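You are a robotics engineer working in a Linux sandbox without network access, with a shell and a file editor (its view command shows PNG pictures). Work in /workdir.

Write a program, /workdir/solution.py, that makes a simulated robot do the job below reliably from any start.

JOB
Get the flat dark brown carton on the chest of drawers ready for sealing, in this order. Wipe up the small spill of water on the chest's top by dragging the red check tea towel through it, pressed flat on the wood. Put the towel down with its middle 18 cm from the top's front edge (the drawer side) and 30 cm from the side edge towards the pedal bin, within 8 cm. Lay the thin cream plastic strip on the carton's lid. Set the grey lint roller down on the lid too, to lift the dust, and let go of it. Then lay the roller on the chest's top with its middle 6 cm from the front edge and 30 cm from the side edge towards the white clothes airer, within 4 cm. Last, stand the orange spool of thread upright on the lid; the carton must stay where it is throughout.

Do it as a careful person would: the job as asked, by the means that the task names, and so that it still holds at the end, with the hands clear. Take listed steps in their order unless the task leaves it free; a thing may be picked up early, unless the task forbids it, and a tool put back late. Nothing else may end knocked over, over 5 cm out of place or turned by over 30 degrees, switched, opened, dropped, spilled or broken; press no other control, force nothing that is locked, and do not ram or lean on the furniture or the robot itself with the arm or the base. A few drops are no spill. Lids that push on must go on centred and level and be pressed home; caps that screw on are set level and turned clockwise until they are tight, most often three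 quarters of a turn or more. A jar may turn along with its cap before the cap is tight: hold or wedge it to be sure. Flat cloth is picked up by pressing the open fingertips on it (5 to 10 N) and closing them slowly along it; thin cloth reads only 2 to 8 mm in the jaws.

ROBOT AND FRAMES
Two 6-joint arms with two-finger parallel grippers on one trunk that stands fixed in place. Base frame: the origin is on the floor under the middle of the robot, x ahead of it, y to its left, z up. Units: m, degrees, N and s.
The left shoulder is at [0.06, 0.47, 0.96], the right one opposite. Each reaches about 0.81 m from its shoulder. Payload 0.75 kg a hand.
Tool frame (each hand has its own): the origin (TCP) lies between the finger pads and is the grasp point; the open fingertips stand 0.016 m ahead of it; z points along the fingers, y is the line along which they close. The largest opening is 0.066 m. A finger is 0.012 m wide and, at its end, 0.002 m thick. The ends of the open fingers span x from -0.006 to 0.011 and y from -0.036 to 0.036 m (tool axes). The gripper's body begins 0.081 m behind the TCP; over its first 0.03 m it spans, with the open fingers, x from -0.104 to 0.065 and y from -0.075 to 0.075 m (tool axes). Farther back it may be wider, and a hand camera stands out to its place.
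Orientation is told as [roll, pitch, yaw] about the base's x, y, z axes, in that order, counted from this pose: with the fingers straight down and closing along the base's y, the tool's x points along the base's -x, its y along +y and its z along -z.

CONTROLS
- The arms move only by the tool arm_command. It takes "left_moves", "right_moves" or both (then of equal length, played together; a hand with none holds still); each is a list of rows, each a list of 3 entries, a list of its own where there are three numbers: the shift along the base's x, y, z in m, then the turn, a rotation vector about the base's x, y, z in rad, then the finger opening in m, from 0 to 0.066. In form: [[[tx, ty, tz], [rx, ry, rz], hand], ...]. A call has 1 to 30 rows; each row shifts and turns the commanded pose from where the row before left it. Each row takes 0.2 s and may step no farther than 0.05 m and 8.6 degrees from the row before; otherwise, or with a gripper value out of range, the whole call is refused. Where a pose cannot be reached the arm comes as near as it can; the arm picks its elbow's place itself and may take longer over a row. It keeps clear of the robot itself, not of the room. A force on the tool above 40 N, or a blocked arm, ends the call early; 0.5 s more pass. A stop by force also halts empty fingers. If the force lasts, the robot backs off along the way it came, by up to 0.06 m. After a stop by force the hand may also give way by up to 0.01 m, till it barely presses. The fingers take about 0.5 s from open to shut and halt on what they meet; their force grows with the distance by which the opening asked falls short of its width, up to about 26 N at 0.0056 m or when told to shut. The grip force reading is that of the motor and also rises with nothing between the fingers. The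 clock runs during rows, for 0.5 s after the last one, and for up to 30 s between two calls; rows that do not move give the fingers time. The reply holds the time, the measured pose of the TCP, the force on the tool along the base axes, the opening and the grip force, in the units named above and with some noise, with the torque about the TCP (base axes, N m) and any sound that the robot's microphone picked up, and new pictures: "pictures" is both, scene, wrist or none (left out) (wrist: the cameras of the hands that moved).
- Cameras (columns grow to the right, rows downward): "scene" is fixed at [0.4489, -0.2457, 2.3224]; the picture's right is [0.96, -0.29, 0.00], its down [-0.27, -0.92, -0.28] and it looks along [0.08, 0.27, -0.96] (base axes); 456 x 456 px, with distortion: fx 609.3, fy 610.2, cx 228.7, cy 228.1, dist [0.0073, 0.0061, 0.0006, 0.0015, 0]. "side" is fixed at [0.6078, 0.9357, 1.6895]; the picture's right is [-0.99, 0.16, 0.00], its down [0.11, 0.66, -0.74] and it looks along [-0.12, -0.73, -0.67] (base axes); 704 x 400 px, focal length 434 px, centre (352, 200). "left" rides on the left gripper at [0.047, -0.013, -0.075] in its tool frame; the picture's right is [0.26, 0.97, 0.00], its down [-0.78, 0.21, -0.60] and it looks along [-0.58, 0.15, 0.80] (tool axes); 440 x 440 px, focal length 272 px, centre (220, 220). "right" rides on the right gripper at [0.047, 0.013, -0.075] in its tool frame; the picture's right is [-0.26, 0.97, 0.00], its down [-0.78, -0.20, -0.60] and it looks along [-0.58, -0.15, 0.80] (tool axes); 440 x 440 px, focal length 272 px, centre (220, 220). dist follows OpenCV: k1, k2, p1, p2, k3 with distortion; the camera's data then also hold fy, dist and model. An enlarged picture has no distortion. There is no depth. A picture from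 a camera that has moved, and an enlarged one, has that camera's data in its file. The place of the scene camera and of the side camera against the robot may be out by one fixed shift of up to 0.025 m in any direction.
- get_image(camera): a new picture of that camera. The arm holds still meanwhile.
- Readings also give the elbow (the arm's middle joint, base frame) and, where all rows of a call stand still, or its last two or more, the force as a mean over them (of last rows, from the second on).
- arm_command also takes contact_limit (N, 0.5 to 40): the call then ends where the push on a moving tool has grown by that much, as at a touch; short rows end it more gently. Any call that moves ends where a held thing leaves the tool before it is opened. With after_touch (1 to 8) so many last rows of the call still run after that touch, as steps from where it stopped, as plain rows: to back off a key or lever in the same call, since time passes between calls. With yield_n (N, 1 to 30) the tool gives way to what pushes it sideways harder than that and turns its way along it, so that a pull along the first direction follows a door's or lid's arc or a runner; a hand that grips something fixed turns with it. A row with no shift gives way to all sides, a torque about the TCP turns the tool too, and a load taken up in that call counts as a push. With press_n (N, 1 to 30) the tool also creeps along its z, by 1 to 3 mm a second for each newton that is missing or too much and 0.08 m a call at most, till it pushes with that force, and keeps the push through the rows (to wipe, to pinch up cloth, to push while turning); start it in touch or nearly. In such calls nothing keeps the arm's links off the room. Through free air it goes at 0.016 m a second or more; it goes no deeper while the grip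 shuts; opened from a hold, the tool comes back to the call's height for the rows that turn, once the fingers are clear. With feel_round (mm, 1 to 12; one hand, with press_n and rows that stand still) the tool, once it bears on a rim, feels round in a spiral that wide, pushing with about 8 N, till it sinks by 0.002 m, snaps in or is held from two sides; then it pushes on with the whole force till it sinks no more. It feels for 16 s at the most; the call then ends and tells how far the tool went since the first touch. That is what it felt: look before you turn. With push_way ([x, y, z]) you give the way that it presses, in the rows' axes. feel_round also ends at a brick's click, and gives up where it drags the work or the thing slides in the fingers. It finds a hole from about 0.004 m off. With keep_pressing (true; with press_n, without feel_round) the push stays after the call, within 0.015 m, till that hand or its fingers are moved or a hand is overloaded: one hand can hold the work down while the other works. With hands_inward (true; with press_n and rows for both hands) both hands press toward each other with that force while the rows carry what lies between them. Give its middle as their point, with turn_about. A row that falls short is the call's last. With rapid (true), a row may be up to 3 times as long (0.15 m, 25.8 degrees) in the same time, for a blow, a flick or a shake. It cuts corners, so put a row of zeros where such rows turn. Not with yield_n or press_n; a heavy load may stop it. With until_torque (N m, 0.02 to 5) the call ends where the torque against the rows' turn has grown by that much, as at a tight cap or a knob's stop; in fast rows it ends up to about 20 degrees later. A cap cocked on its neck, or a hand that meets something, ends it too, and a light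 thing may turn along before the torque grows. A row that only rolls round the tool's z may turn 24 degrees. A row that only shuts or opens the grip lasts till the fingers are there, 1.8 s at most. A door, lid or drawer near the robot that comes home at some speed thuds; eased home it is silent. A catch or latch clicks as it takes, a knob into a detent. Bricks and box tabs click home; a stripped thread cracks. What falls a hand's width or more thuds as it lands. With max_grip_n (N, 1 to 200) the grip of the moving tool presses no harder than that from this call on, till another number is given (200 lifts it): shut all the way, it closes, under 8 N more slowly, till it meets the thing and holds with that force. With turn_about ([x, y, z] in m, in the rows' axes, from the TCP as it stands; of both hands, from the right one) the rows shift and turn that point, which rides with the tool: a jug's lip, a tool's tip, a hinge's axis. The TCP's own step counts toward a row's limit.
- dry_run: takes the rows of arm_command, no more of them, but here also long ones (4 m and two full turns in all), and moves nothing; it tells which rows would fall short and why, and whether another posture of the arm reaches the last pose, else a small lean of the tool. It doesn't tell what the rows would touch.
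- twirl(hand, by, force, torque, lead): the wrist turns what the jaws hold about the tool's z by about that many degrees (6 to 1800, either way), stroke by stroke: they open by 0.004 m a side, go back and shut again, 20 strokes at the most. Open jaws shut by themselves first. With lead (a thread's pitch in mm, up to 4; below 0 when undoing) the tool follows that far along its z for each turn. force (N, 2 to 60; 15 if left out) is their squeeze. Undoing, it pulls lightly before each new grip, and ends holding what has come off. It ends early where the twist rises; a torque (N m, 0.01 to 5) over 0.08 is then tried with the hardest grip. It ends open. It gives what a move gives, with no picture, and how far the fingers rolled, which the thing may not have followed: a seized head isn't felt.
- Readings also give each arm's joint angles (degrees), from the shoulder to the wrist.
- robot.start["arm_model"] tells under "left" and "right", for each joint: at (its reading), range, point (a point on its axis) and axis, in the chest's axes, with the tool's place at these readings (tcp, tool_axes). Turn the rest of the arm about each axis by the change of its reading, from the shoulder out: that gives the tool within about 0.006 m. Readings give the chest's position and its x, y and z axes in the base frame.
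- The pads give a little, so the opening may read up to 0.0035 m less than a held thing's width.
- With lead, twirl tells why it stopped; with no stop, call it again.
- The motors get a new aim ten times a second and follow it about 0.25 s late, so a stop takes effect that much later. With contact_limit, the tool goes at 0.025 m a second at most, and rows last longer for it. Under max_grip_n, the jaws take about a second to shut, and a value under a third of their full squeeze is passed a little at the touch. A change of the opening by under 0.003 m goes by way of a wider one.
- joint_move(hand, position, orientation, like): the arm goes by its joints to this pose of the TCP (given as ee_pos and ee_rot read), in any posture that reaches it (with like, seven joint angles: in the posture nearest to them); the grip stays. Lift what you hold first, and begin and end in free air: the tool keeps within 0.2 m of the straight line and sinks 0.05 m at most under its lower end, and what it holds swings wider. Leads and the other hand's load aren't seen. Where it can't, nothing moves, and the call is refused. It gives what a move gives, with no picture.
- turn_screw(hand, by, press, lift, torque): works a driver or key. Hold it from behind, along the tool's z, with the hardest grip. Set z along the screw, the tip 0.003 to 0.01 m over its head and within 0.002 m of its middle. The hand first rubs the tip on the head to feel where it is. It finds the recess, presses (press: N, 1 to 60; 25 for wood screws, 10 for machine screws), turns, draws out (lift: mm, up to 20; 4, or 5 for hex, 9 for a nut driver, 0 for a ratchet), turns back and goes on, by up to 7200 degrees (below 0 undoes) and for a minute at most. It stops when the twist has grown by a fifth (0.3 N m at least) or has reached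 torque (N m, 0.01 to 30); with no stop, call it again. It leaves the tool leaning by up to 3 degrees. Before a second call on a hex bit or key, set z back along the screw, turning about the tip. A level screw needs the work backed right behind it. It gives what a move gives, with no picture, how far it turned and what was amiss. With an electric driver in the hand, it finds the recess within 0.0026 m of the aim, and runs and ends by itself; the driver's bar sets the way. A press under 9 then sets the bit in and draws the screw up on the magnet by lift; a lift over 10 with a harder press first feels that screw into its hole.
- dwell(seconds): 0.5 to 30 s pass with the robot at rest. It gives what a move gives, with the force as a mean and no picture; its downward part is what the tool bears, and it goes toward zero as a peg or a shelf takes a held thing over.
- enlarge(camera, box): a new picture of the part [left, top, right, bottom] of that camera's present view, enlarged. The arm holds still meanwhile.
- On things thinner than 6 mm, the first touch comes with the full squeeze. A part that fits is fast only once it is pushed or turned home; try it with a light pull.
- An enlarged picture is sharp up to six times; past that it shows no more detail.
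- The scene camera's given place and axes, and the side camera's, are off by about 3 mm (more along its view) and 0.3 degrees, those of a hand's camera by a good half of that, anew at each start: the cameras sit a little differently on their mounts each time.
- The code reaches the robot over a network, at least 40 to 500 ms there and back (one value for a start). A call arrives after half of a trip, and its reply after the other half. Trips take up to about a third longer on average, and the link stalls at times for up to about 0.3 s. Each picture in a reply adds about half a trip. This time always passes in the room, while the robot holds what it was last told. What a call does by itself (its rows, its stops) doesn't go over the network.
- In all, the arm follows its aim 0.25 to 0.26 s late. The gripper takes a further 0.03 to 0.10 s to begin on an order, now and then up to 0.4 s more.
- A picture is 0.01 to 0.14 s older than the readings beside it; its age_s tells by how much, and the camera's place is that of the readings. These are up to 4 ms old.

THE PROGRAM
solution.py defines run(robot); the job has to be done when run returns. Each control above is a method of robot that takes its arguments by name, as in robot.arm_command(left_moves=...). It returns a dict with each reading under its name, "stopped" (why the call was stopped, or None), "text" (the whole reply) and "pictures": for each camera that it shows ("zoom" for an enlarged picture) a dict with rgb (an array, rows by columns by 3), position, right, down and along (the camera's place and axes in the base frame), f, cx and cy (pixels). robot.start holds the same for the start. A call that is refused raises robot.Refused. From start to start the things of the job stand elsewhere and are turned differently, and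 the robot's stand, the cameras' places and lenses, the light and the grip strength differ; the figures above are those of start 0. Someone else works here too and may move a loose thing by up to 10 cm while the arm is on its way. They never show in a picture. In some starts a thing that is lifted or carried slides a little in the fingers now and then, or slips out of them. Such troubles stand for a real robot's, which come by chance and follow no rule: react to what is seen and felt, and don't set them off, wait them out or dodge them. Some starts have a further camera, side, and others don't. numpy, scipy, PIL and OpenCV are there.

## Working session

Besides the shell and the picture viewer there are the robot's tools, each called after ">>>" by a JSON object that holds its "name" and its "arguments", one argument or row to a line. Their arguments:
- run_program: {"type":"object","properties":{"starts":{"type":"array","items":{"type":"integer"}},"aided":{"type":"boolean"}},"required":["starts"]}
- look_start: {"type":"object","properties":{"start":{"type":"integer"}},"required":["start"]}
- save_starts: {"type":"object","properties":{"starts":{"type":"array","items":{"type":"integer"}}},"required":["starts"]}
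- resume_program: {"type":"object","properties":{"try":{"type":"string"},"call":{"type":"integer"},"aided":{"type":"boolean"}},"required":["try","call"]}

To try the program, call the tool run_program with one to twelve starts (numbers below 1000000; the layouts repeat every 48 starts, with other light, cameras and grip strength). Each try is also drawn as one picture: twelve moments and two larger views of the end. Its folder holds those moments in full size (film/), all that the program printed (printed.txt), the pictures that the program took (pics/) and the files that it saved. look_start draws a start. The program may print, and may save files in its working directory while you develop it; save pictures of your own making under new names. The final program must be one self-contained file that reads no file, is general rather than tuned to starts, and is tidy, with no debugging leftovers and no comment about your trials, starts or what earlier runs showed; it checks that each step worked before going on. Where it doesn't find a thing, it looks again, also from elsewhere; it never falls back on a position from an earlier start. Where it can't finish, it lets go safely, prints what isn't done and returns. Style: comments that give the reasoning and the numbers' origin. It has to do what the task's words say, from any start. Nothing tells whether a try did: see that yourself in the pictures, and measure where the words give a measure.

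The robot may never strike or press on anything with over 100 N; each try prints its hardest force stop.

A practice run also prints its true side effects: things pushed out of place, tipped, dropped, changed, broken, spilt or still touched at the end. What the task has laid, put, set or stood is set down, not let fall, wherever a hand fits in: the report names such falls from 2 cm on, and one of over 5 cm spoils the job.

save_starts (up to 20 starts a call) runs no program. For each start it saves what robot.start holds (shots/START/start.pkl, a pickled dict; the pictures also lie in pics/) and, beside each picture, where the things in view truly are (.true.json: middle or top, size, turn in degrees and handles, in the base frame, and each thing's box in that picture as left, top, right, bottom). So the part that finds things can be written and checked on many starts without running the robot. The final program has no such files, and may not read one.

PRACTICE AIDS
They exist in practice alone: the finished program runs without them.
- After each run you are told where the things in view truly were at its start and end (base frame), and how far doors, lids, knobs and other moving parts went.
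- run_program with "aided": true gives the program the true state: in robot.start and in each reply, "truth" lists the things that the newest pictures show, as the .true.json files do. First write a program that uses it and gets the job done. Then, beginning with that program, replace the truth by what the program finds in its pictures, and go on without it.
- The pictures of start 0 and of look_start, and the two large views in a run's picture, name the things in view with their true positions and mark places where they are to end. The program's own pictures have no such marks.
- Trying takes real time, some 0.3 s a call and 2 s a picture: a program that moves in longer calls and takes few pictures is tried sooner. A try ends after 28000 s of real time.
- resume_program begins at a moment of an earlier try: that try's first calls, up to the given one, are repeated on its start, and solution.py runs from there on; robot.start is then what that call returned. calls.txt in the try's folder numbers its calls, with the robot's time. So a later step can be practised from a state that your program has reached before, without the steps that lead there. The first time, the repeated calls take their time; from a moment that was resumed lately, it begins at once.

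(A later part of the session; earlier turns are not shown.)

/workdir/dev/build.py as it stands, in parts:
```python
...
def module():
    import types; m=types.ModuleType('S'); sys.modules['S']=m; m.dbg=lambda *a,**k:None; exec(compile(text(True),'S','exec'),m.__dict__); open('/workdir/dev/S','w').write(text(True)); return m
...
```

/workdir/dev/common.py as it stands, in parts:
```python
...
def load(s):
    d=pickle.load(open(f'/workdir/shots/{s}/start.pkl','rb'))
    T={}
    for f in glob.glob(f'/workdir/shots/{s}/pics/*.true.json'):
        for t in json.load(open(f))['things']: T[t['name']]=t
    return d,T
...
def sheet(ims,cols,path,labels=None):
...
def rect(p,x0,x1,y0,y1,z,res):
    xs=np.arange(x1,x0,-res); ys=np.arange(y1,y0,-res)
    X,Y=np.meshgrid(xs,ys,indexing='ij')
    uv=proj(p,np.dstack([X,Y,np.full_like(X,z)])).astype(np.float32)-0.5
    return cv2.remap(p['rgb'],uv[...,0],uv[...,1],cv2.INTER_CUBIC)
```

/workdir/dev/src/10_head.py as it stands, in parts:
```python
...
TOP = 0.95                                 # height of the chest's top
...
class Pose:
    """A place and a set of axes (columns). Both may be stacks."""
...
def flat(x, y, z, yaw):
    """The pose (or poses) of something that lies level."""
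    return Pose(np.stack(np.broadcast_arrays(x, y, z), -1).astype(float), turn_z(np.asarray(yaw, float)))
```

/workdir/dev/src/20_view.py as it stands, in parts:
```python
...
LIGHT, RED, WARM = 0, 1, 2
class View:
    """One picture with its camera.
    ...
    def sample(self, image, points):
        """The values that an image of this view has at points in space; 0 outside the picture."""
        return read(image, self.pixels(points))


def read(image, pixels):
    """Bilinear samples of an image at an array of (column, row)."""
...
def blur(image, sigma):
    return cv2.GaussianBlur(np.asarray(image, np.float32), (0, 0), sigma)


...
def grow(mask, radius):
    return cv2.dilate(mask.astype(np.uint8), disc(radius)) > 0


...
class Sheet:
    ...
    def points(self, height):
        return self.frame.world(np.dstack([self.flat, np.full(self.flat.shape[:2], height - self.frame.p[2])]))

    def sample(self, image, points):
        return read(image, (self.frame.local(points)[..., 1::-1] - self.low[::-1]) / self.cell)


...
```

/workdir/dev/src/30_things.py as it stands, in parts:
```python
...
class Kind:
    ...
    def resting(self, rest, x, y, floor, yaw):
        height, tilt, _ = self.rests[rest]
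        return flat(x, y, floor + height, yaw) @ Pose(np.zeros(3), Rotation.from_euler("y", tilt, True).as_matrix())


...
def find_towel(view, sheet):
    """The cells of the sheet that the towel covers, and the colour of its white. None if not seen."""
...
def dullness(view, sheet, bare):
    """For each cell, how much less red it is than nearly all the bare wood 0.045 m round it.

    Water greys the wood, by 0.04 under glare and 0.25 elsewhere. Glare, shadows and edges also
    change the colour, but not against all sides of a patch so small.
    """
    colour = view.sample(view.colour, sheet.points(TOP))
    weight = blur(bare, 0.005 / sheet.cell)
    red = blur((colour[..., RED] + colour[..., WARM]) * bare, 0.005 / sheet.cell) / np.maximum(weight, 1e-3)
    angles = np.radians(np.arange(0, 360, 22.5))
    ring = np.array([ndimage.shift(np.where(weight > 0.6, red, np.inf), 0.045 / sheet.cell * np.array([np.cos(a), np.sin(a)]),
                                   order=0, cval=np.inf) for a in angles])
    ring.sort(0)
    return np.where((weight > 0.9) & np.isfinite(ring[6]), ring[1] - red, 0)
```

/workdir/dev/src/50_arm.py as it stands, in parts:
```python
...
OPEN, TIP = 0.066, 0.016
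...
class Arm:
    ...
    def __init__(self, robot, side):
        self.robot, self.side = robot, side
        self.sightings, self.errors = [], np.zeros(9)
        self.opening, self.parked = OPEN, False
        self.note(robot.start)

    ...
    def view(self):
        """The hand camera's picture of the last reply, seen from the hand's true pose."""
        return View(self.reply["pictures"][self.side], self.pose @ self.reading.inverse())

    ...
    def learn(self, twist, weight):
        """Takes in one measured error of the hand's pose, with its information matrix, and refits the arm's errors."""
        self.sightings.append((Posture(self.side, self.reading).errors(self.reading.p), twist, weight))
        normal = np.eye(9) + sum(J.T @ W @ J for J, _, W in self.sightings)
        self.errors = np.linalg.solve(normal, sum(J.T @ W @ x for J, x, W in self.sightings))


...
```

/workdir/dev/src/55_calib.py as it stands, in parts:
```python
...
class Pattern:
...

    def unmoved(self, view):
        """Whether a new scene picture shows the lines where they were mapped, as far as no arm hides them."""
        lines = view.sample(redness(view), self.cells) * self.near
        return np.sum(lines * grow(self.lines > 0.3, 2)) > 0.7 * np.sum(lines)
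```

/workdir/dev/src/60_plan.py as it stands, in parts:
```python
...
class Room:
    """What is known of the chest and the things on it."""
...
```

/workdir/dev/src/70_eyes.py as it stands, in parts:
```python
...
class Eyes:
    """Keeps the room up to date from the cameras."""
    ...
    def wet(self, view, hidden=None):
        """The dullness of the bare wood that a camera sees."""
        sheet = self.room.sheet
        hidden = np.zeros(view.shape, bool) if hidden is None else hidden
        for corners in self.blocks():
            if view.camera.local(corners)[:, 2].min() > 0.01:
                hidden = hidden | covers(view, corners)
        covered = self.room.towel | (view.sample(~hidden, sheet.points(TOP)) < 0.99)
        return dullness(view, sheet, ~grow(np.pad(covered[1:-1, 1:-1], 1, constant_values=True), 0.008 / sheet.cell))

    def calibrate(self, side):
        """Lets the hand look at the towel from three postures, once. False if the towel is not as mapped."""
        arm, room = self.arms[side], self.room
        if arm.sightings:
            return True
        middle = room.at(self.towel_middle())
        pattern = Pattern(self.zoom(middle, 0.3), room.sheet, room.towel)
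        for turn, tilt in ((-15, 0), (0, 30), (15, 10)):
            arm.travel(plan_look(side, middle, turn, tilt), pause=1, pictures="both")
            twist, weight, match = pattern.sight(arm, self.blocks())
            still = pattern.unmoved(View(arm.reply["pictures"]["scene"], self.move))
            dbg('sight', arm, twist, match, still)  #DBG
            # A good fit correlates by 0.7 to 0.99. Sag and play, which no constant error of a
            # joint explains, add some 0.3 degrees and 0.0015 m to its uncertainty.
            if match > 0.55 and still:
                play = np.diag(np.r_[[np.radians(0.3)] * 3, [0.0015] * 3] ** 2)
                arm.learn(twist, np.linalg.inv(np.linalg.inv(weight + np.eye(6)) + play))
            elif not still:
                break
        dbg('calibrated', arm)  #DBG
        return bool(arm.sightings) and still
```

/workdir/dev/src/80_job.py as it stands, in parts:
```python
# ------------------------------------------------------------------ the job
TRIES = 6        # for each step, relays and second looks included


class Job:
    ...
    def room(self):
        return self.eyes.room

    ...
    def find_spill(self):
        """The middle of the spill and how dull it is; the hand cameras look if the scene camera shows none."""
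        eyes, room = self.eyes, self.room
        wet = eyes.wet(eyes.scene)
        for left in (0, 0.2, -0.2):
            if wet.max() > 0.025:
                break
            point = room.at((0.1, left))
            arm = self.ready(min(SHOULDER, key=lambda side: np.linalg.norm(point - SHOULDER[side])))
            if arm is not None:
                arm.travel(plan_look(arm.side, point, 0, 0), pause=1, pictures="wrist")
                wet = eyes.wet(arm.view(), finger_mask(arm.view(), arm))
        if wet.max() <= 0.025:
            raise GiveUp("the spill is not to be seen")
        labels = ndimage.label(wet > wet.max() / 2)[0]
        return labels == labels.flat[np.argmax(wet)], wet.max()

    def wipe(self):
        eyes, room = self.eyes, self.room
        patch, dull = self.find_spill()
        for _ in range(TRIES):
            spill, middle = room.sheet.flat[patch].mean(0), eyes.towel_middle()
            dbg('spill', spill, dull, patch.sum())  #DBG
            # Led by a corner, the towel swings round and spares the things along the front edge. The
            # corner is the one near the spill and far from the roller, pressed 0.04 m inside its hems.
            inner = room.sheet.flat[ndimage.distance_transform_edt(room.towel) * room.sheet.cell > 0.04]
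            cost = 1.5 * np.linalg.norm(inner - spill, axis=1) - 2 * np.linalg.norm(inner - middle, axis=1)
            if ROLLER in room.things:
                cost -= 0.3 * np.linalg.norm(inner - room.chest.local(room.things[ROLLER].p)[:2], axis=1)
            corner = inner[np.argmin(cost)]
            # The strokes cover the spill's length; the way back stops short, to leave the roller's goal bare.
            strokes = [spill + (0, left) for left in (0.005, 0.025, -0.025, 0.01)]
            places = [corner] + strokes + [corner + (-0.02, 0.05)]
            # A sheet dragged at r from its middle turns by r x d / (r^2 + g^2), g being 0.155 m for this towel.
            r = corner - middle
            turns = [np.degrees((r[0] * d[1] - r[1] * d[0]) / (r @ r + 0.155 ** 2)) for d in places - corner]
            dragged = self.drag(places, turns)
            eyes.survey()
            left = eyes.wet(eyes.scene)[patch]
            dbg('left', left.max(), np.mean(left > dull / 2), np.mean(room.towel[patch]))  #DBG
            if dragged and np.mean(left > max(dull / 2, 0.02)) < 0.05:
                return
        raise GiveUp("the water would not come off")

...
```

```bash
cd /workdir/dev; cat > t_spill.py <<'EOF'
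from common import *; import build,time,sys; S=build.module()
sh=pickle.load(open('shifts.pkl','rb')); ims=[]; L=[]
K={'plastic strip':S.STRIP,'lint roller':S.ROLLER,'thread spool':S.SPOOL}
for s in (range(36) if len(sys.argv)<2 else map(int,sys.argv[1:])):
    d,T=load(s); O=np.array(T['chest of drawers top']['top'])-[0.223,0,0]
    v=S.View(d['pictures']['scene'],S.Pose(sh[s],np.eye(3))); room=S.Room(S.flat(*O,0))
    e=S.Eyes(None,None); e.room=room; e.scene=v
    room.towel,e.white=S.find_towel(v,room.sheet)
    c=T['brown carton']; room.carton=S.flat(*c['centre'],c['yaw'])
    for n,k in K.items():
        if n in T: room.things[k]=k.resting(0,*T[n]['centre'][:2],0.95,T[n]['yaw'])
    # hide the arms: dark and colourless
    w=e.wet(v); lab=S.ndimage.label(w>w.max()/2)[0]; patch=lab==lab.flat[np.argmax(w)]
    w2=w*~S.grow(patch,15)
    print(s,(room.sheet.flat[patch].mean(0)*1000).round(),patch.sum(),round(float(w.max()),3),'second',round(float(w2.max()),3),(room.sheet.flat.reshape(-1,2)[w2.argmax()]*1000).round())
    p=dict(d['pictures']['scene']); p['position']=p['position']+sh[s]
    rgb=rect(p,O[0],O[0]+0.2,O[1]-0.4,O[1]+0.4,0.95,0.002)[:100,:400]
    g=np.dstack([np.clip(w[:100,:400][::-1,::-1]/w.max()*255,0,255)]*3)
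    ims.append(np.vstack([np.clip(rgb*1.3,0,255),g])); L.append(s)
sheet(ims[:24],4,'../v/t.png',L)
EOF
python t_spill.py
```

```text
0 [ 25. 132.] 227 0.444 second 0.242 [140. 328.]
1 [141. 326.] 26 0.206 second 0.118 [230. 330.]
2 [314. 335.] 12 0.163 second 0.154 [138. 328.]
3 [ 94. -85.] 170 0.062 second 0.052 [66. 26.]
4 [18. 62.] 48 0.162 second 0.149 [136. 326.]
5 [62. 14.] 269 0.196 second 0.151 [306. 336.]
6 [193. 328.] 2 0.238 second 0.214 [310. 334.]
7 [373. 357.] 74 0.082 second 0.077 [60.  2.]
8 [60.  8.] 211 0.061 second 0.042 [116. 330.]
9 [25. 41.] 54 0.173 second 0.1 [60.  0.]
10 [144. 326.] 25 0.202 second 0.189 [194. 326.]
11 [ 388. -117.] 41 0.269 second 0.203 [140. 326.]
12 [144. 326.] 16 0.12 second 0.068 [64.  4.]
13 [143. 328.] 26 0.223 second 0.222 [204. 328.]
14 [59. 10.] 250 0.135 second 0.041 [ 116. -132.]
15 [316. 335.] 16 0.159 second 0.155 [138. 328.]
16 [139. 327.] 15 0.197 second 0.167 [268. 332.]
17 [60. 10.] 243 0.115 second 0.065 [ 106. -134.]
18 [ 258. -109.] 13 0.139 second 0.137 [ 160. -116.]
19 [33. 95.] 192 0.315 second 0.234 [136. 326.]
20 [60. 14.] 281 0.204 second 0.145 [188. 332.]
21 [175. 328.] 11 0.136 second 0.133 [136. 326.]
22 [193. 330.] 2 0.192 second 0.19 [58.  4.]
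23 [314. 334.] 25 0.192 second 0.161 [62. 10.]
24 [20. 76.] 119 0.284 second 0.251 [136. 326.]
25 [317. 334.] 20 0.2 second 0.199 [140. 328.]
26 [60. 10.] 275 0.167 second 0.081 [370. 362.]
27 [60.  9.] 214 0.087 second 0.072 [374. 362.]
28 [ 52. 171.] 64 0.272 second 0.21 [66. 12.]
29 [  79. -182.] 111 0.286 second 0.229 [138. 328.]
30 [ 37. 129.] 103 0.429 second 0.215 [138. 328.]
31 [303. 333.] 32 0.152 second 0.125 [254. 334.]
32 [25. -5.] 190 0.081 second 0.054 [372. 358.]
33 [204. 329.] 22 0.142 second 0.126 [138. 326.]
34 [ 257. -109.] 14 0.151 second 0.141 [ 312. -110.]
35 [ 393. -115.] 29 0.281 second 0.27 [50. 80.]
```

View /workdir/v/t.png

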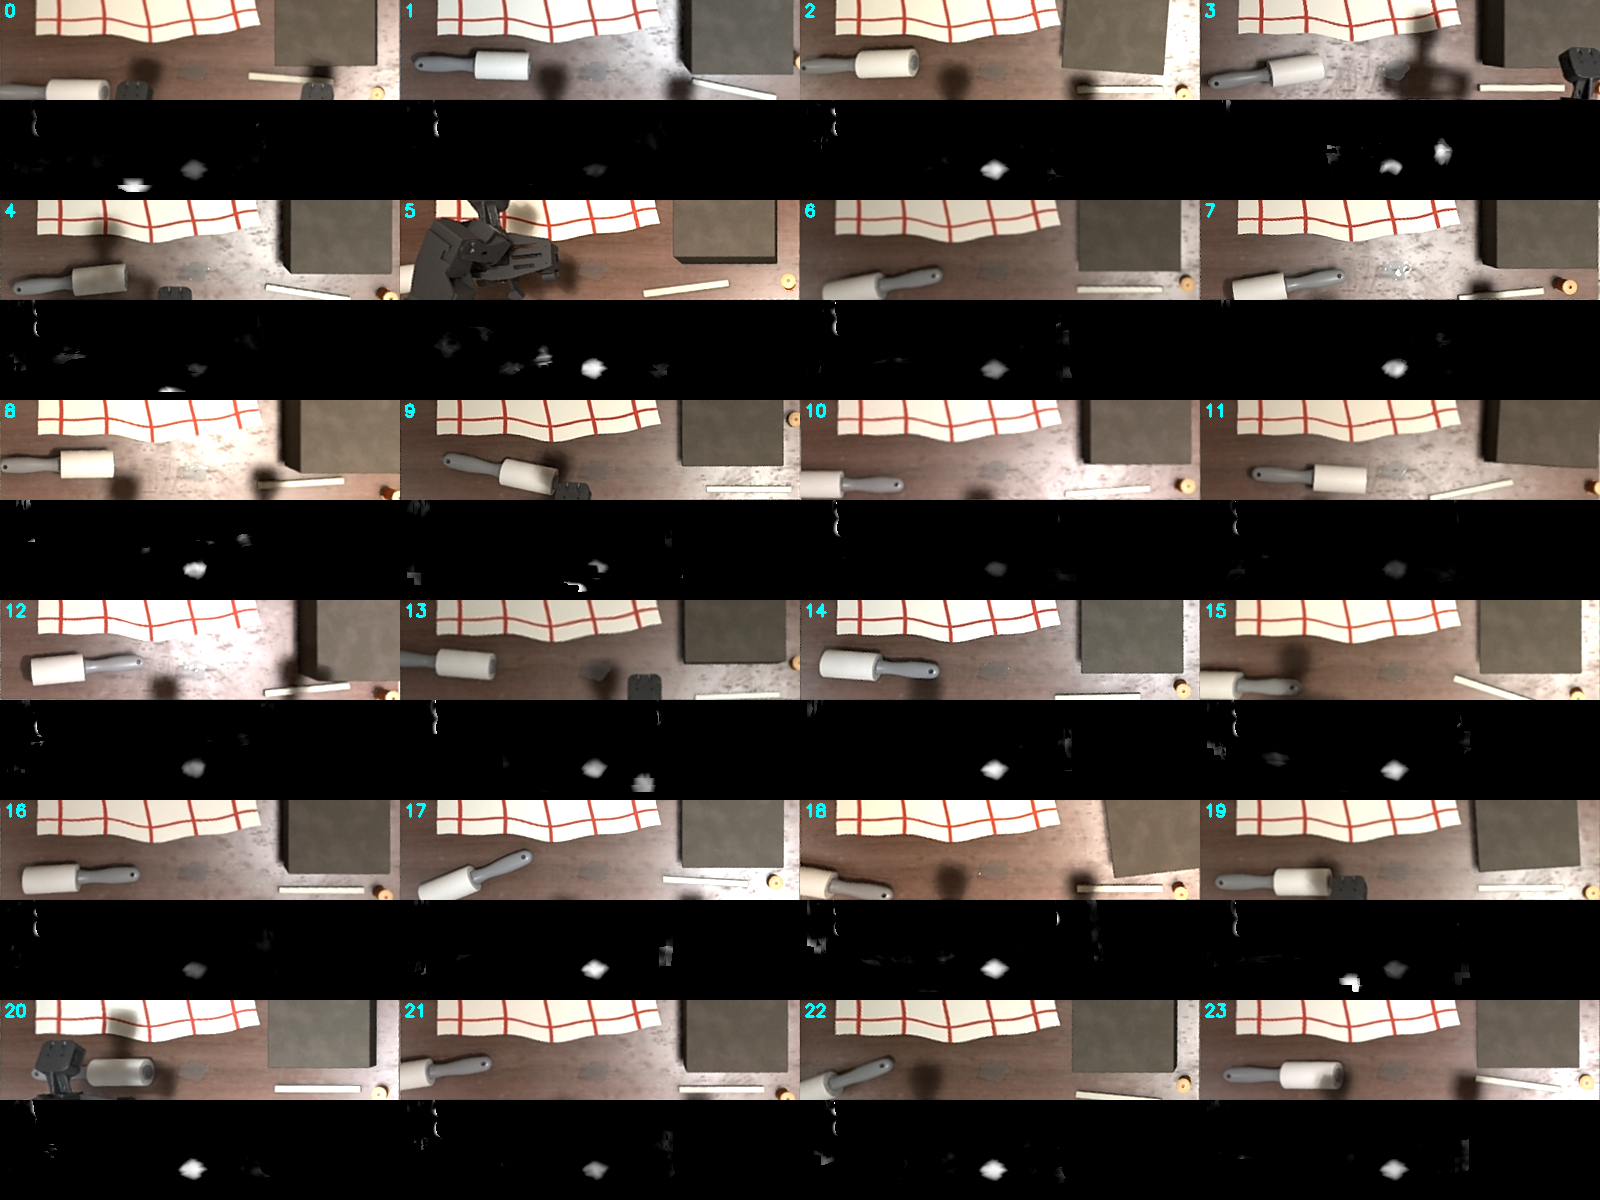

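```bash
cd /workdir/dev; python - <<'EOF'
import re
p='src/70_eyes.py'; t=open(p).read()
t=t.replace("""        covered = self.room.towel | (view.sample(~hidden, sheet.points(TOP)) < 0.99)
""","""        # The towel's pale hem is found to about 0.01 m.
        covered = grow(self.room.towel, 0.01 / sheet.cell) | (view.sample(~hidden, sheet.points(TOP)) < 0.99)
""")
open(p,'w').write(t)
p='src/30_things.py'; t=open(p).read()
t=t.replace("""    return np.where((weight > 0.9) & np.isfinite(ring[6]), ring[1] - red, 0)""","""    return blur(np.where((weight > 0.9) & np.isfinite(ring[6]), np.maximum(ring[1] - red, 0), 0), 0.008 / sheet.cell)""")
open(p,'w').write(t)
EOF
python t_spill.py
```

```text
0 [ 26. 131.] 231 0.329 second 0.148 [60. 12.]
1 [59.  8.] 189 0.026 second 0.012 [200. 368.]
2 [59. 11.] 246 0.119 second 0.033 [372. 362.]
3 [ 95. -86.] 203 0.044 second 0.037 [68. 16.]
4 [19. 61.] 133 0.047 second 0.023 [60.  4.]
5 [62. 13.] 250 0.162 second 0.069 [ 80. 112.]
6 [59. 11.] 246 0.109 second 0.03 [374. 362.]
7 [62.  8.] 248 0.058 second 0.017 [376. 352.]
8 [62.  7.] 237 0.045 second 0.009 [114. -94.]
9 [24. 38.] 118 0.055 second 0.049 [64. -2.]
10 [61.  7.] 190 0.039 second 0.028 [374. 356.]
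11 [61.  8.] 236 0.052 second 0.026 [372. 358.]
12 [63. 10.] 244 0.054 second 0.02 [112. 324.]
13 [60. 10.] 224 0.129 second 0.122 [ 30. -90.]
14 [59. 10.] 237 0.107 second 0.007 [ 108. -134.]
15 [58. 10.] 238 0.115 second 0.028 [370. 362.]
16 [59. 10.] 213 0.057 second 0.014 [374. 364.]
17 [60.  9.] 233 0.093 second 0.022 [  80. -134.]
18 [61. 10.] 238 0.11 second 0.034 [110. 374.]
19 [34. 95.] 203 0.222 second 0.082 [60. 10.]
20 [61. 14.] 255 0.17 second 0.033 [372. 360.]
21 [59.  8.] 212 0.067 second 0.024 [374. 360.]
22 [59. 13.] 255 0.159 second 0.037 [ 80. 348.]
23 [60. 12.] 246 0.132 second 0.034 [374. 362.]
24 [21. 77.] 194 0.13 second 0.078 [60.  6.]
25 [60. 13.] 261 0.141 second 0.026 [ 382. -184.]
26 [61. 10.] 258 0.137 second 0.013 [372. 368.]
27 [60.  9.] 213 0.063 second 0.027 [68. 96.]
28 [61. 13.] 251 0.171 second 0.128 [ 54. 170.]
29 [  79. -181.] 138 0.157 second 0.126 [60. 10.]
30 [ 35. 126.] 202 0.231 second 0.16 [60. 12.]
31 [60.  5.] 218 0.049 second 0.021 [374. 358.]
32 [26. -4.] 231 0.047 second 0.014 [114. -90.]
33 [64.  5.] 215 0.036 second 0.02 [204. 346.]
34 [63. 12.] 207 0.074 second 0.022 [ 88. 148.]
35 [46. 81.] 139 0.111 second 0.035 [62. -4.]
```

```bash
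cd /workdir/dev; sed -e 's/O\[0\]+0.2,O\[1\]-0.4,O\[1\]+0.4,0.95,0.002)\[:100,:400\]/O[0]+0.446,O[1]-0.4,O[1]+0.4,0.95,0.002)[:223,:400]/' -e 's/w\[:100,:400\]/w[:223,:400]/' t_spill.py > /tmp/t2.py; PYTHONPATH=. python /tmp/t2.py 1 2 10 33
```

```text
Traceback (most recent call last):
  File "/tmp/t2.py", line 1, in <module>
    from common import *; import build,time,sys; S=build.module()
    ^^^^^^^^^^^^^^^^^^^^
  File "/workdir/dev/common.py", line 1, in <module>
    import pickle, json, glob, os, numpy as np, cv2
ModuleNotFoundError: No module named 'cv2'
```

View /workdir/v/t.png

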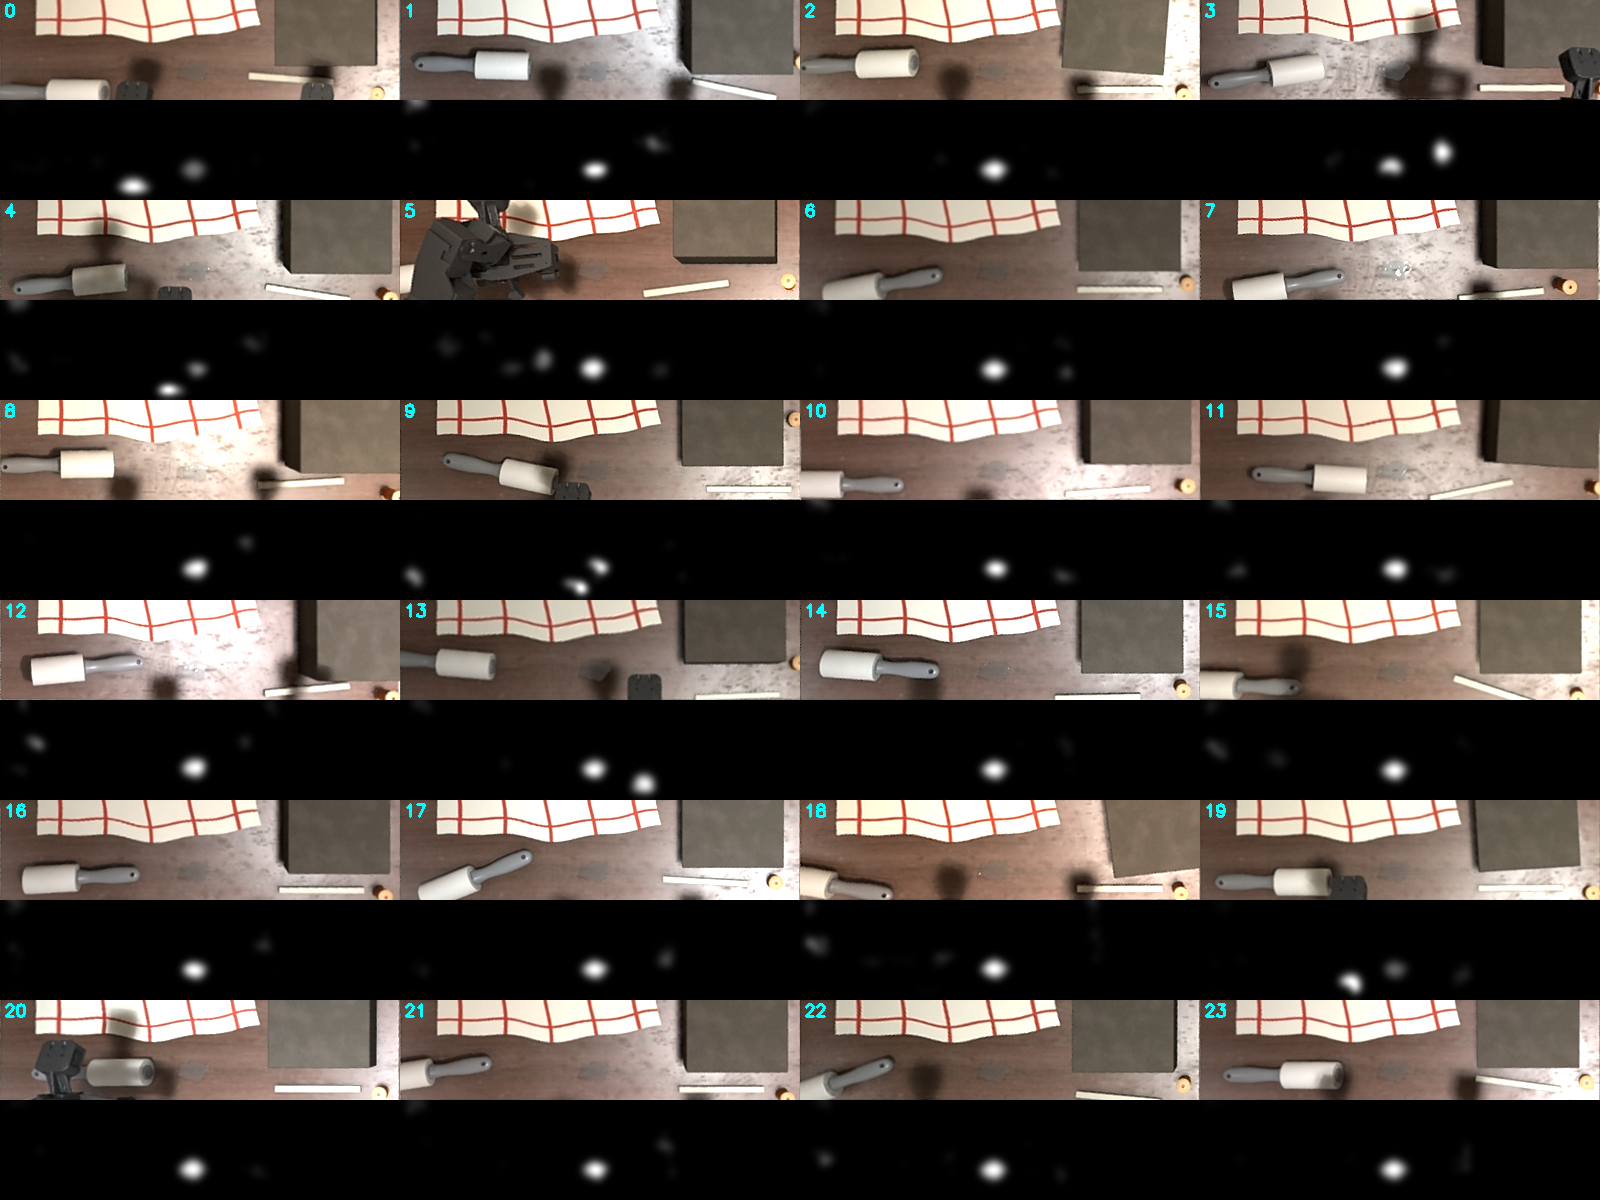

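```bash
cd /workdir/dev; cp /tmp/t2.py t2.py; python t2.py 1 2 10 33
```

```text
1 [59.  8.] 189 0.026 second 0.012 [200. 368.]
2 [59. 11.] 246 0.119 second 0.033 [372. 362.]
10 [61.  7.] 190 0.039 second 0.028 [374. 356.]
33 [64.  5.] 215 0.036 second 0.02 [204. 346.]
```

View /workdir/v/t.png

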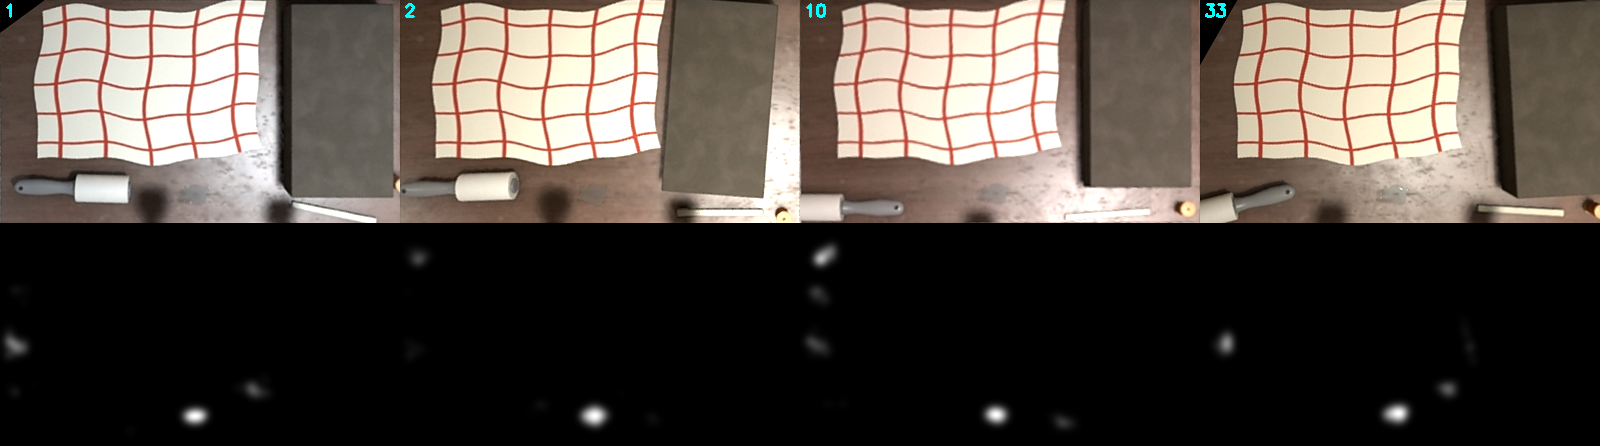

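```bash
cd /workdir/dev; python - <<'EOF'
p='src/30_things.py'; t=open(p).read()
t=t.replace("np.isfinite(ring[6])","np.isfinite(ring[8])")
open(p,'w').write(t)
p='src/80_job.py'; t=open(p).read()
t=t.replace("if wet.max() > 0.025:","if wet.max() > WET:").replace("if wet.max() <= 0.025:","if wet.max() <= WET:").replace("max(dull / 2, 0.02)","max(dull / 2, WET)")
t=t.replace("""TRIES = 6        # for each step, relays and second looks included
""","""TRIES = 6        # for each step, relays and second looks included
WET = 0.015      # water is duller than this even under glare; the wood's own grain is not
""")
open(p,'w').write(t)
p='src/70_eyes.py'; t=open(p).read()
t=t.replace("""                arm.learn(twist, np.linalg.inv(np.linalg.inv(weight + np.eye(6)) + play))
""","""                arm.learn(twist, np.linalg.inv(np.linalg.inv(weight + np.eye(6)) + play))
                arm.white = pattern.white(arm.view())
""")
open(p,'w').write(t)
p='src/55_calib.py'; t=open(p).read()
t=t.replace("""    def unmoved(self, view):""","""    def white(self, view):
        \"\"\"The colour of the cloth between the lines, as a hand's camera has it.\"\"\"
        colours = view.sample(view.colour, self.cells[self.towel & ~grow(self.lines > 0.3, 4)])
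        return np.median(colours[colours[:, LIGHT] > colours[:, LIGHT].max() - 0.5], 0)

    def unmoved(self, view):""")
open(p,'w').write(t)
p='src/50_arm.py'; t=open(p).read()
t=t.replace("self.opening, self.parked = OPEN, False\n","self.opening, self.parked, self.white = OPEN, False, None\n")
open(p,'w').write(t)
EOF
python t_spill.py | awk '{print}' | head -36; python build.py dev; python fake.py 16; grep -v " mv " /tmp/fk/log.txt | cut -c1-220
```

```text
0 [ 30. 122.] 187 0.196 second 0.148 [60. 12.]
1 [59.  8.] 189 0.026 second 0.008 [ 112. -106.]
2 [59. 11.] 246 0.119 second 0.01 [374. 372.]
3 [ 95. -86.] 203 0.044 second 0.037 [68. 16.]
4 [19. 61.] 133 0.047 second 0.023 [60.  4.]
5 [62. 13.] 250 0.162 second 0.069 [ 80. 112.]
6 [59. 11.] 246 0.109 second 0.012 [378. 370.]
7 [62.  8.] 248 0.058 second 0.005 [116. -88.]
8 [62.  7.] 237 0.045 second 0.009 [114. -94.]
9 [66. -1.] 140 0.049 second 0.018 [22. 30.]
10 [61.  7.] 190 0.039 second 0.01 [382. 338.]
11 [61.  8.] 236 0.052 second 0.01 [ 58. 322.]
12 [63. 10.] 244 0.054 second 0.007 [116. 336.]
13 [60. 10.] 224 0.129 second 0.122 [ 30. -90.]
14 [59. 10.] 237 0.107 second 0.002 [  90. -138.]
15 [58. 10.] 238 0.115 second 0.007 [372. 372.]
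16 [59. 10.] 213 0.057 second 0.005 [210. 382.]
17 [60.  9.] 233 0.093 second 0.011 [  76. -124.]
18 [61. 10.] 238 0.11 second 0.014 [ 200. -186.]
19 [60.  9.] 221 0.082 second 0.057 [46. 94.]
20 [61. 14.] 255 0.17 second 0.009 [  58. -114.]
21 [59.  8.] 212 0.067 second 0.005 [378. 340.]
22 [59. 13.] 255 0.159 second 0.014 [ 78. 340.]
23 [60. 12.] 246 0.132 second 0.011 [  68. -132.]
24 [21. 77.] 194 0.13 second 0.078 [60.  6.]
25 [60. 13.] 261 0.141 second 0.021 [ 382. -182.]
26 [61. 10.] 258 0.137 second 0.008 [84. 98.]
27 [60.  9.] 213 0.063 second 0.027 [68. 96.]
28 [61. 13.] 251 0.171 second 0.128 [ 54. 170.]
29 [60. 11.] 254 0.126 second 0.051 [  82. -174.]
30 [59. 12.] 250 0.16 second 0.034 [ 40. 110.]
31 [60.  5.] 218 0.049 second 0.013 [  52. -100.]
32 [26. -4.] 231 0.047 second 0.014 [114. -90.]
33 [64.  5.] 215 0.036 second 0.013 [112. -98.]
34 [63. 12.] 207 0.074 second 0.019 [ 90. 142.]
35 [46. 81.] 139 0.111 second 0.035 [62. -4.]
wipe the water would not come off
put_towel the towel would not go to its place
lay_strip the strip did not get to its place
dust_lid the roller did not get to its place
lay_roller the roller did not get to its place
stand_spool the spool did not get to its place
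  4   5.8   find roller 0.42 err[-3 9 -1] 1deg tilt0
  5   5.8   find spool 0.19 err[-6 -3 0] tilt0
  6   5.8   find strip 0.34 err[-7 0 0] 0deg tilt0
  6   5.8 survey towel [280 103] true [282 102 1]y t carton err[-3 0 0] -0deg tilt0 [250 -260 37]y-180.0 t0 | strip [25 -240 6]y90.0 t0 | roller [53 228 26]y93.0 t0 | spool [20 -356 21]y-71.0 t0 real3
  6   5.8 spill [0.05686385 0.01033803] 0.05668698 213
  6   5.8 drag left [178 -56]y-40t45r0.59 [57 15]y-65t25r0.53 [57 35]y-67t25r0.52 [57 -15]y-63t35r0.52 [57 20]y-66t25r0.53 [158 -6]y-48t45r0.55
  8   8.3   sight left [-0.  0. -0.] [-4 4 -5] 0.99 True
  9  10.2   sight left [-0.   0.1 -0.1] [-4 4 -5] 0.95 True
 10  11.9   sight left [-0.1  0.  -0. ] [-4 4 -5] 0.97 True
 10  11.9   cal [-0.1, 0.2, 0.2, -0.0, -0.3, -0.1, -4.8, 5.0, -2.6] shift [14 -1 0]
 16  23.7   pinch 0.002
 28  42.9   find roller 0.42 err[-3 9 -1] 1deg tilt0
 29  42.9   find roller 0.42 err[-3 9 -1] 1deg tilt0
 30  42.9   find spool 0.19 err[-6 -3 0] tilt0
 31  42.9   find strip 0.34 err[-7 0 0] 0deg tilt0
 32  42.9   find strip 0.34 err[-7 0 0] 0deg tilt0
 32  42.9 survey towel [280 103] true [282 102 1]y t carton err[-3 0 0] -0deg tilt0 [250 -260 37]y-180.0 t0 | strip [25 -240 6]y90.0 t0 | roller [53 228 26]y93.0 t0 | spool [20 -356 21]y-71.0 t0 real13
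 32  42.9 left 0.05668698 1.0 0.0
 32  42.9 drag left [178 140]y-10t25r0.55 [118 162]y-10t15r0.53
 38  55.1   pinch 0.002
 46  65.1   find roller 0.42 err[-3 9 -1] 1deg tilt0
 47  65.1   find roller 0.42 err[-3 9 -1] 1deg tilt0
 48  65.1   find spool 0.19 err[-6 -3 0] tilt0
 49  65.1   find strip 0.34 err[-7 0 0] 0deg tilt0
 50  65.1   find strip 0.34 err[-7 0 0] 0deg tilt0
 50  65.1 survey towel [280 103] true [282 102 1]y t carton err[-3 0 0] -0deg tilt0 [250 -260 37]y-180.0 t0 | strip [25 -240 6]y90.0 t0 | roller [53 228 26]y93.0 t0 | spool [20 -356 21]y-71.0 t0 real20
 50  65.1 plan strip right  c11 g28 x-70 t36 l8 r0.40/0.51 >[172 -214 81] y15
 52  67.4   sight right [0. 0. 0.] [-5 -3 -5] 0.97 True
 53  69.3   sight right [0. 0. 0.] [-4 -3 -5] 0.94 True
 54  71.0   sight right [0. 0. 0.] [-4 -3 -5] 0.95 True
 54  71.0   cal [0.0, 0.2, 0.2, 0.0, -0.4, -0.0, -5.3, -4.2, -2.5] shift [14 -1 0]
 56  74.8   hover strip 0.43 moved [-3 -15 0] err[-10 -15 0] -0deg tilt0
 60  79.8   at off(tool) [-0 -0 -0] [25 -240 6]y90.0 t0
 62  82.4   closed 0.014 [25 -240 6]y90.0 t0
 68  91.0   down off(tool) [1 0 1] [25 -240 6]y90.0 t0
 75  99.1   find roller 0.42 err[-3 9 -1] 1deg tilt0
 76  99.1   find roller 0.42 err[-3 9 -1] 1deg tilt0
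 77  99.1   find spool 0.19 err[-6 -3 0] tilt0
 78  99.1   find strip 0.34 err[-7 0 0] 0deg tilt0
 78  99.1 survey towel [280 103] true [282 102 1]y t carton err[-3 0 0] -0deg tilt0 [250 -260 37]y-180.0 t0 | strip [25 -240 6]y90.0 t0 | roller [53 228 26]y93.0 t0 | spool [20 -356 21]y-71.0 t0 real36
 78  99.1 plan roller left RELAY c20 g66 x-32 t34 l24 r0.40/0.50 >[50 40 25] y75
 80 103.1   hover roller 0.24 moved [-18 18 0] err[-21 27 -1] -0deg tilt0
 84 106.9   find roller 0.42 err[-3 9 -1] 1deg tilt0
 85 106.9   find roller 0.42 err[-3 9 -1] 1deg tilt0
 86 106.9   find spool 0.19 err[-6 -3 0] tilt0
 87 106.9   find strip 0.34 err[-7 0 0] 0deg tilt0
 88 106.9   find strip 0.34 err[-7 0 0] 0deg tilt0
 88 106.9 survey towel [280 103] true [282 102 1]y t carton err[-3 0 0] -0deg tilt0 [250 -260 37]y-180.0 t0 | strip [25 -240 6]y90.0 t0 | roller [53 228 26]y93.0 t0 | spool [20 -356 21]y-71.0 t0 real49
 88 106.9 plan roller left  c20 g66 x-53 t34 l24 r0.51/0.53 >[45 -90 25] y-20
 90 114.3   hover roller 0.34 moved [-12 -5 0] err[-15 4 -1] 0deg tilt0
 94 121.5   find roller 0.42 err[-3 9 -1] 1deg tilt0
 95 121.5   find roller 0.42 err[-3 9 -1] 1deg tilt0
 96 121.5   find spool 0.19 err[-6 -3 0] tilt0
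 97 121.5   find strip 0.34 err[-7 0 0] 0deg tilt0
 98 121.5   find strip 0.34 err[-7 0 0] 0deg tilt0
 98 121.5 survey towel [280 103] true [282 102 1]y t carton err[-3 0 0] -0deg tilt0 [250 -260 37]y-180.0 t0 | strip [25 -240 6]y90.0 t0 | roller [53 228 26]y93.0 t0 | spool [20 -356 21]y-71.0 t0 real57
100 121.5   find roller 0.42 err[-3 9 -1] 1deg tilt0
101 121.5   find roller 0.42 err[-3 9 -1] 1deg tilt0
102 121.5   find spool 0.19 err[-6 -3 0] tilt0
103 121.5   find strip 0.34 err[-7 0 0] 0deg tilt0
104 121.5   find strip 0.34 err[-7 0 0] 0deg tilt0
104 121.5 survey towel [280 103] true [282 102 1]y t carton err[-3 0 0] -0deg tilt0 [250 -260 37]y-180.0 t0 | strip [25 -240 6]y90.0 t0 | roller [53 228 26]y93.0 t0 | spool [20 -356 21]y-71.0 t0 real63
105 124.0 plan spool right  c2 g66 x4 t30 l0 r0.34/0.51 >[127 -289 97] y-15
107 127.4   hover spool 0.20 moved [17 -3 0] err[-13 -12 1] tilt0
111 131.0   find roller 0.42 err[-3 9 -1] 1deg tilt0
112 131.0   find roller 0.42 err[-3 9 -1] 1deg tilt0
113 131.0   find spool 0.19 err[-6 -3 0] tilt0
114 131.0   find spool 0.19 err[-6 -3 0] tilt0
115 131.0   find strip 0.34 err[-7 0 0] 0deg tilt0
116 131.0   find strip 0.34 err[-7 0 0] 0deg tilt0
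116 131.0 survey towel [280 103] true [282 102 1]y t carton err[-3 0 0] -0deg tilt0 [250 -260 37]y-180.0 t0 | strip [25 -240 6]y90.0 t0 | roller [53 228 26]y93.0 t0 | spool [20 -356 21]y-71.0 t0 real70
118 131.0   find roller 0.42 err[-3 9 -1] 1deg tilt0
119 131.0   find roller 0.42 err[-3 9 -1] 1deg tilt0
120 131.0   find spool 0.19 err[-6 -3 0] tilt0
121 131.0   find strip 0.34 err[-7 0 0] 0deg tilt0
122 131.0   find strip 0.34 err[-7 0 0] 0deg tilt0
122 131.0 survey towel [280 103] true [282 102 1]y t carton err[-3 0 0] -0deg tilt0 [250 -260 37]y-180.0 t0 | strip [25 -240 6]y90.0 t0 | roller [53 228 26]y93.0 t0 | spool [20 -356 21]y-71.0 t0 real76
```

>>> {"name": "run_program", "arguments": {
  "starts": [0,3],
  "aided": true
}}

```text
start 0: the program ran to its end; ended at 272 s after 130 calls; force stops 0; side effects: none; picture: runs/008_start0/film.png
truly, at the start (base frame, m): red check tea towel middle [0.632, 0.302, 0.951]; chest of drawers top top [0.573, 0.2, 0.95], turned -90.0 degrees; plastic strip middle [0.394, 0.015, 0.956], turned 86.0 degrees; brown carton middle [0.6, -0.06, 0.987], turned 180.0 degrees; lint roller middle [0.369, 0.486, 0.976], turned -91.0 degrees; thread spool middle [0.364, -0.156, 0.971], turned -64.0 degrees; top chest drawer middle [0.506, 0.2, 0.81], slid to 0.0 (shut 0.0, open 0.343)
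truly, at the end (base frame, m): red check tea towel middle [0.557, 0.322, 0.953]; chest of drawers top top [0.573, 0.2, 0.95], turned -90.0 degrees; plastic strip middle [0.573, -0.039, 1.031], turned 135.0 degrees; brown carton middle [0.6, -0.06, 0.987], turned -180.0 degrees; lint roller middle [0.369, 0.486, 0.976], turned -91.0 degrees; thread spool middle [0.364, -0.156, 0.971], turned -64.0 degrees
truly, parts that move: top chest drawer slides from 0 (shut) to 343 (open) mm: 0 at the start, 0 to 0 on the way, 0 at the end; second chest drawer slides from 0 (shut) to 343 (open) mm: 0 at the start, 0 to 0 on the way, 0 at the end
Stopped: the roller did not get to its place. Not done: set the roller on the lid; lay the roller in its place; stand the spool on the lid.

start 3: the program ran to its end; ended at 280 s after 162 calls; force stops 0; side effects: brown box was pushed out of place; picture: runs/008_start3/film.png
truly, at the start (base frame, m): red check tea towel middle [0.582, -0.148, 0.951]; chest of drawers top top [0.523, -0.25, 0.95], turned -90.0 degrees; plastic strip middle [0.325, -0.49, 0.956], turned 90.0 degrees; brown carton middle [0.55, -0.51, 0.987], turned -180.0 degrees; lint roller middle [0.352, 0.024, 0.976], turned -81.0 degrees; thread spool middle [0.327, -0.633, 0.971], turned 23.0 degrees; top chest drawer middle [0.456, -0.25, 0.81], slid to 0.0 (shut 0.0, open 0.343)
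truly, at the end (base frame, m): red check tea towel middle [0.521, -0.156, 0.955]; chest of drawers top top [0.523, -0.25, 0.95], turned -90.0 degrees; plastic strip middle [0.57, -0.645, 1.031], turned 63.0 degrees; brown carton middle [0.549, -0.639, 0.987], turned -161.0 degrees; lint roller middle [0.36, -0.35, 0.976], turned -91.0 degrees; thread spool middle [0.509, -0.613, 1.046], turned -4.0 degrees
truly, parts that move: top chest drawer slides from 0 (shut) to 343 (open) mm: 0 at the start, 0 to 0 on the way, 0 at the end; second chest drawer slides from 0 (shut) to 343 (open) mm: 0 at the start, 0 to 0 on the way, 0 at the end
All done.
```

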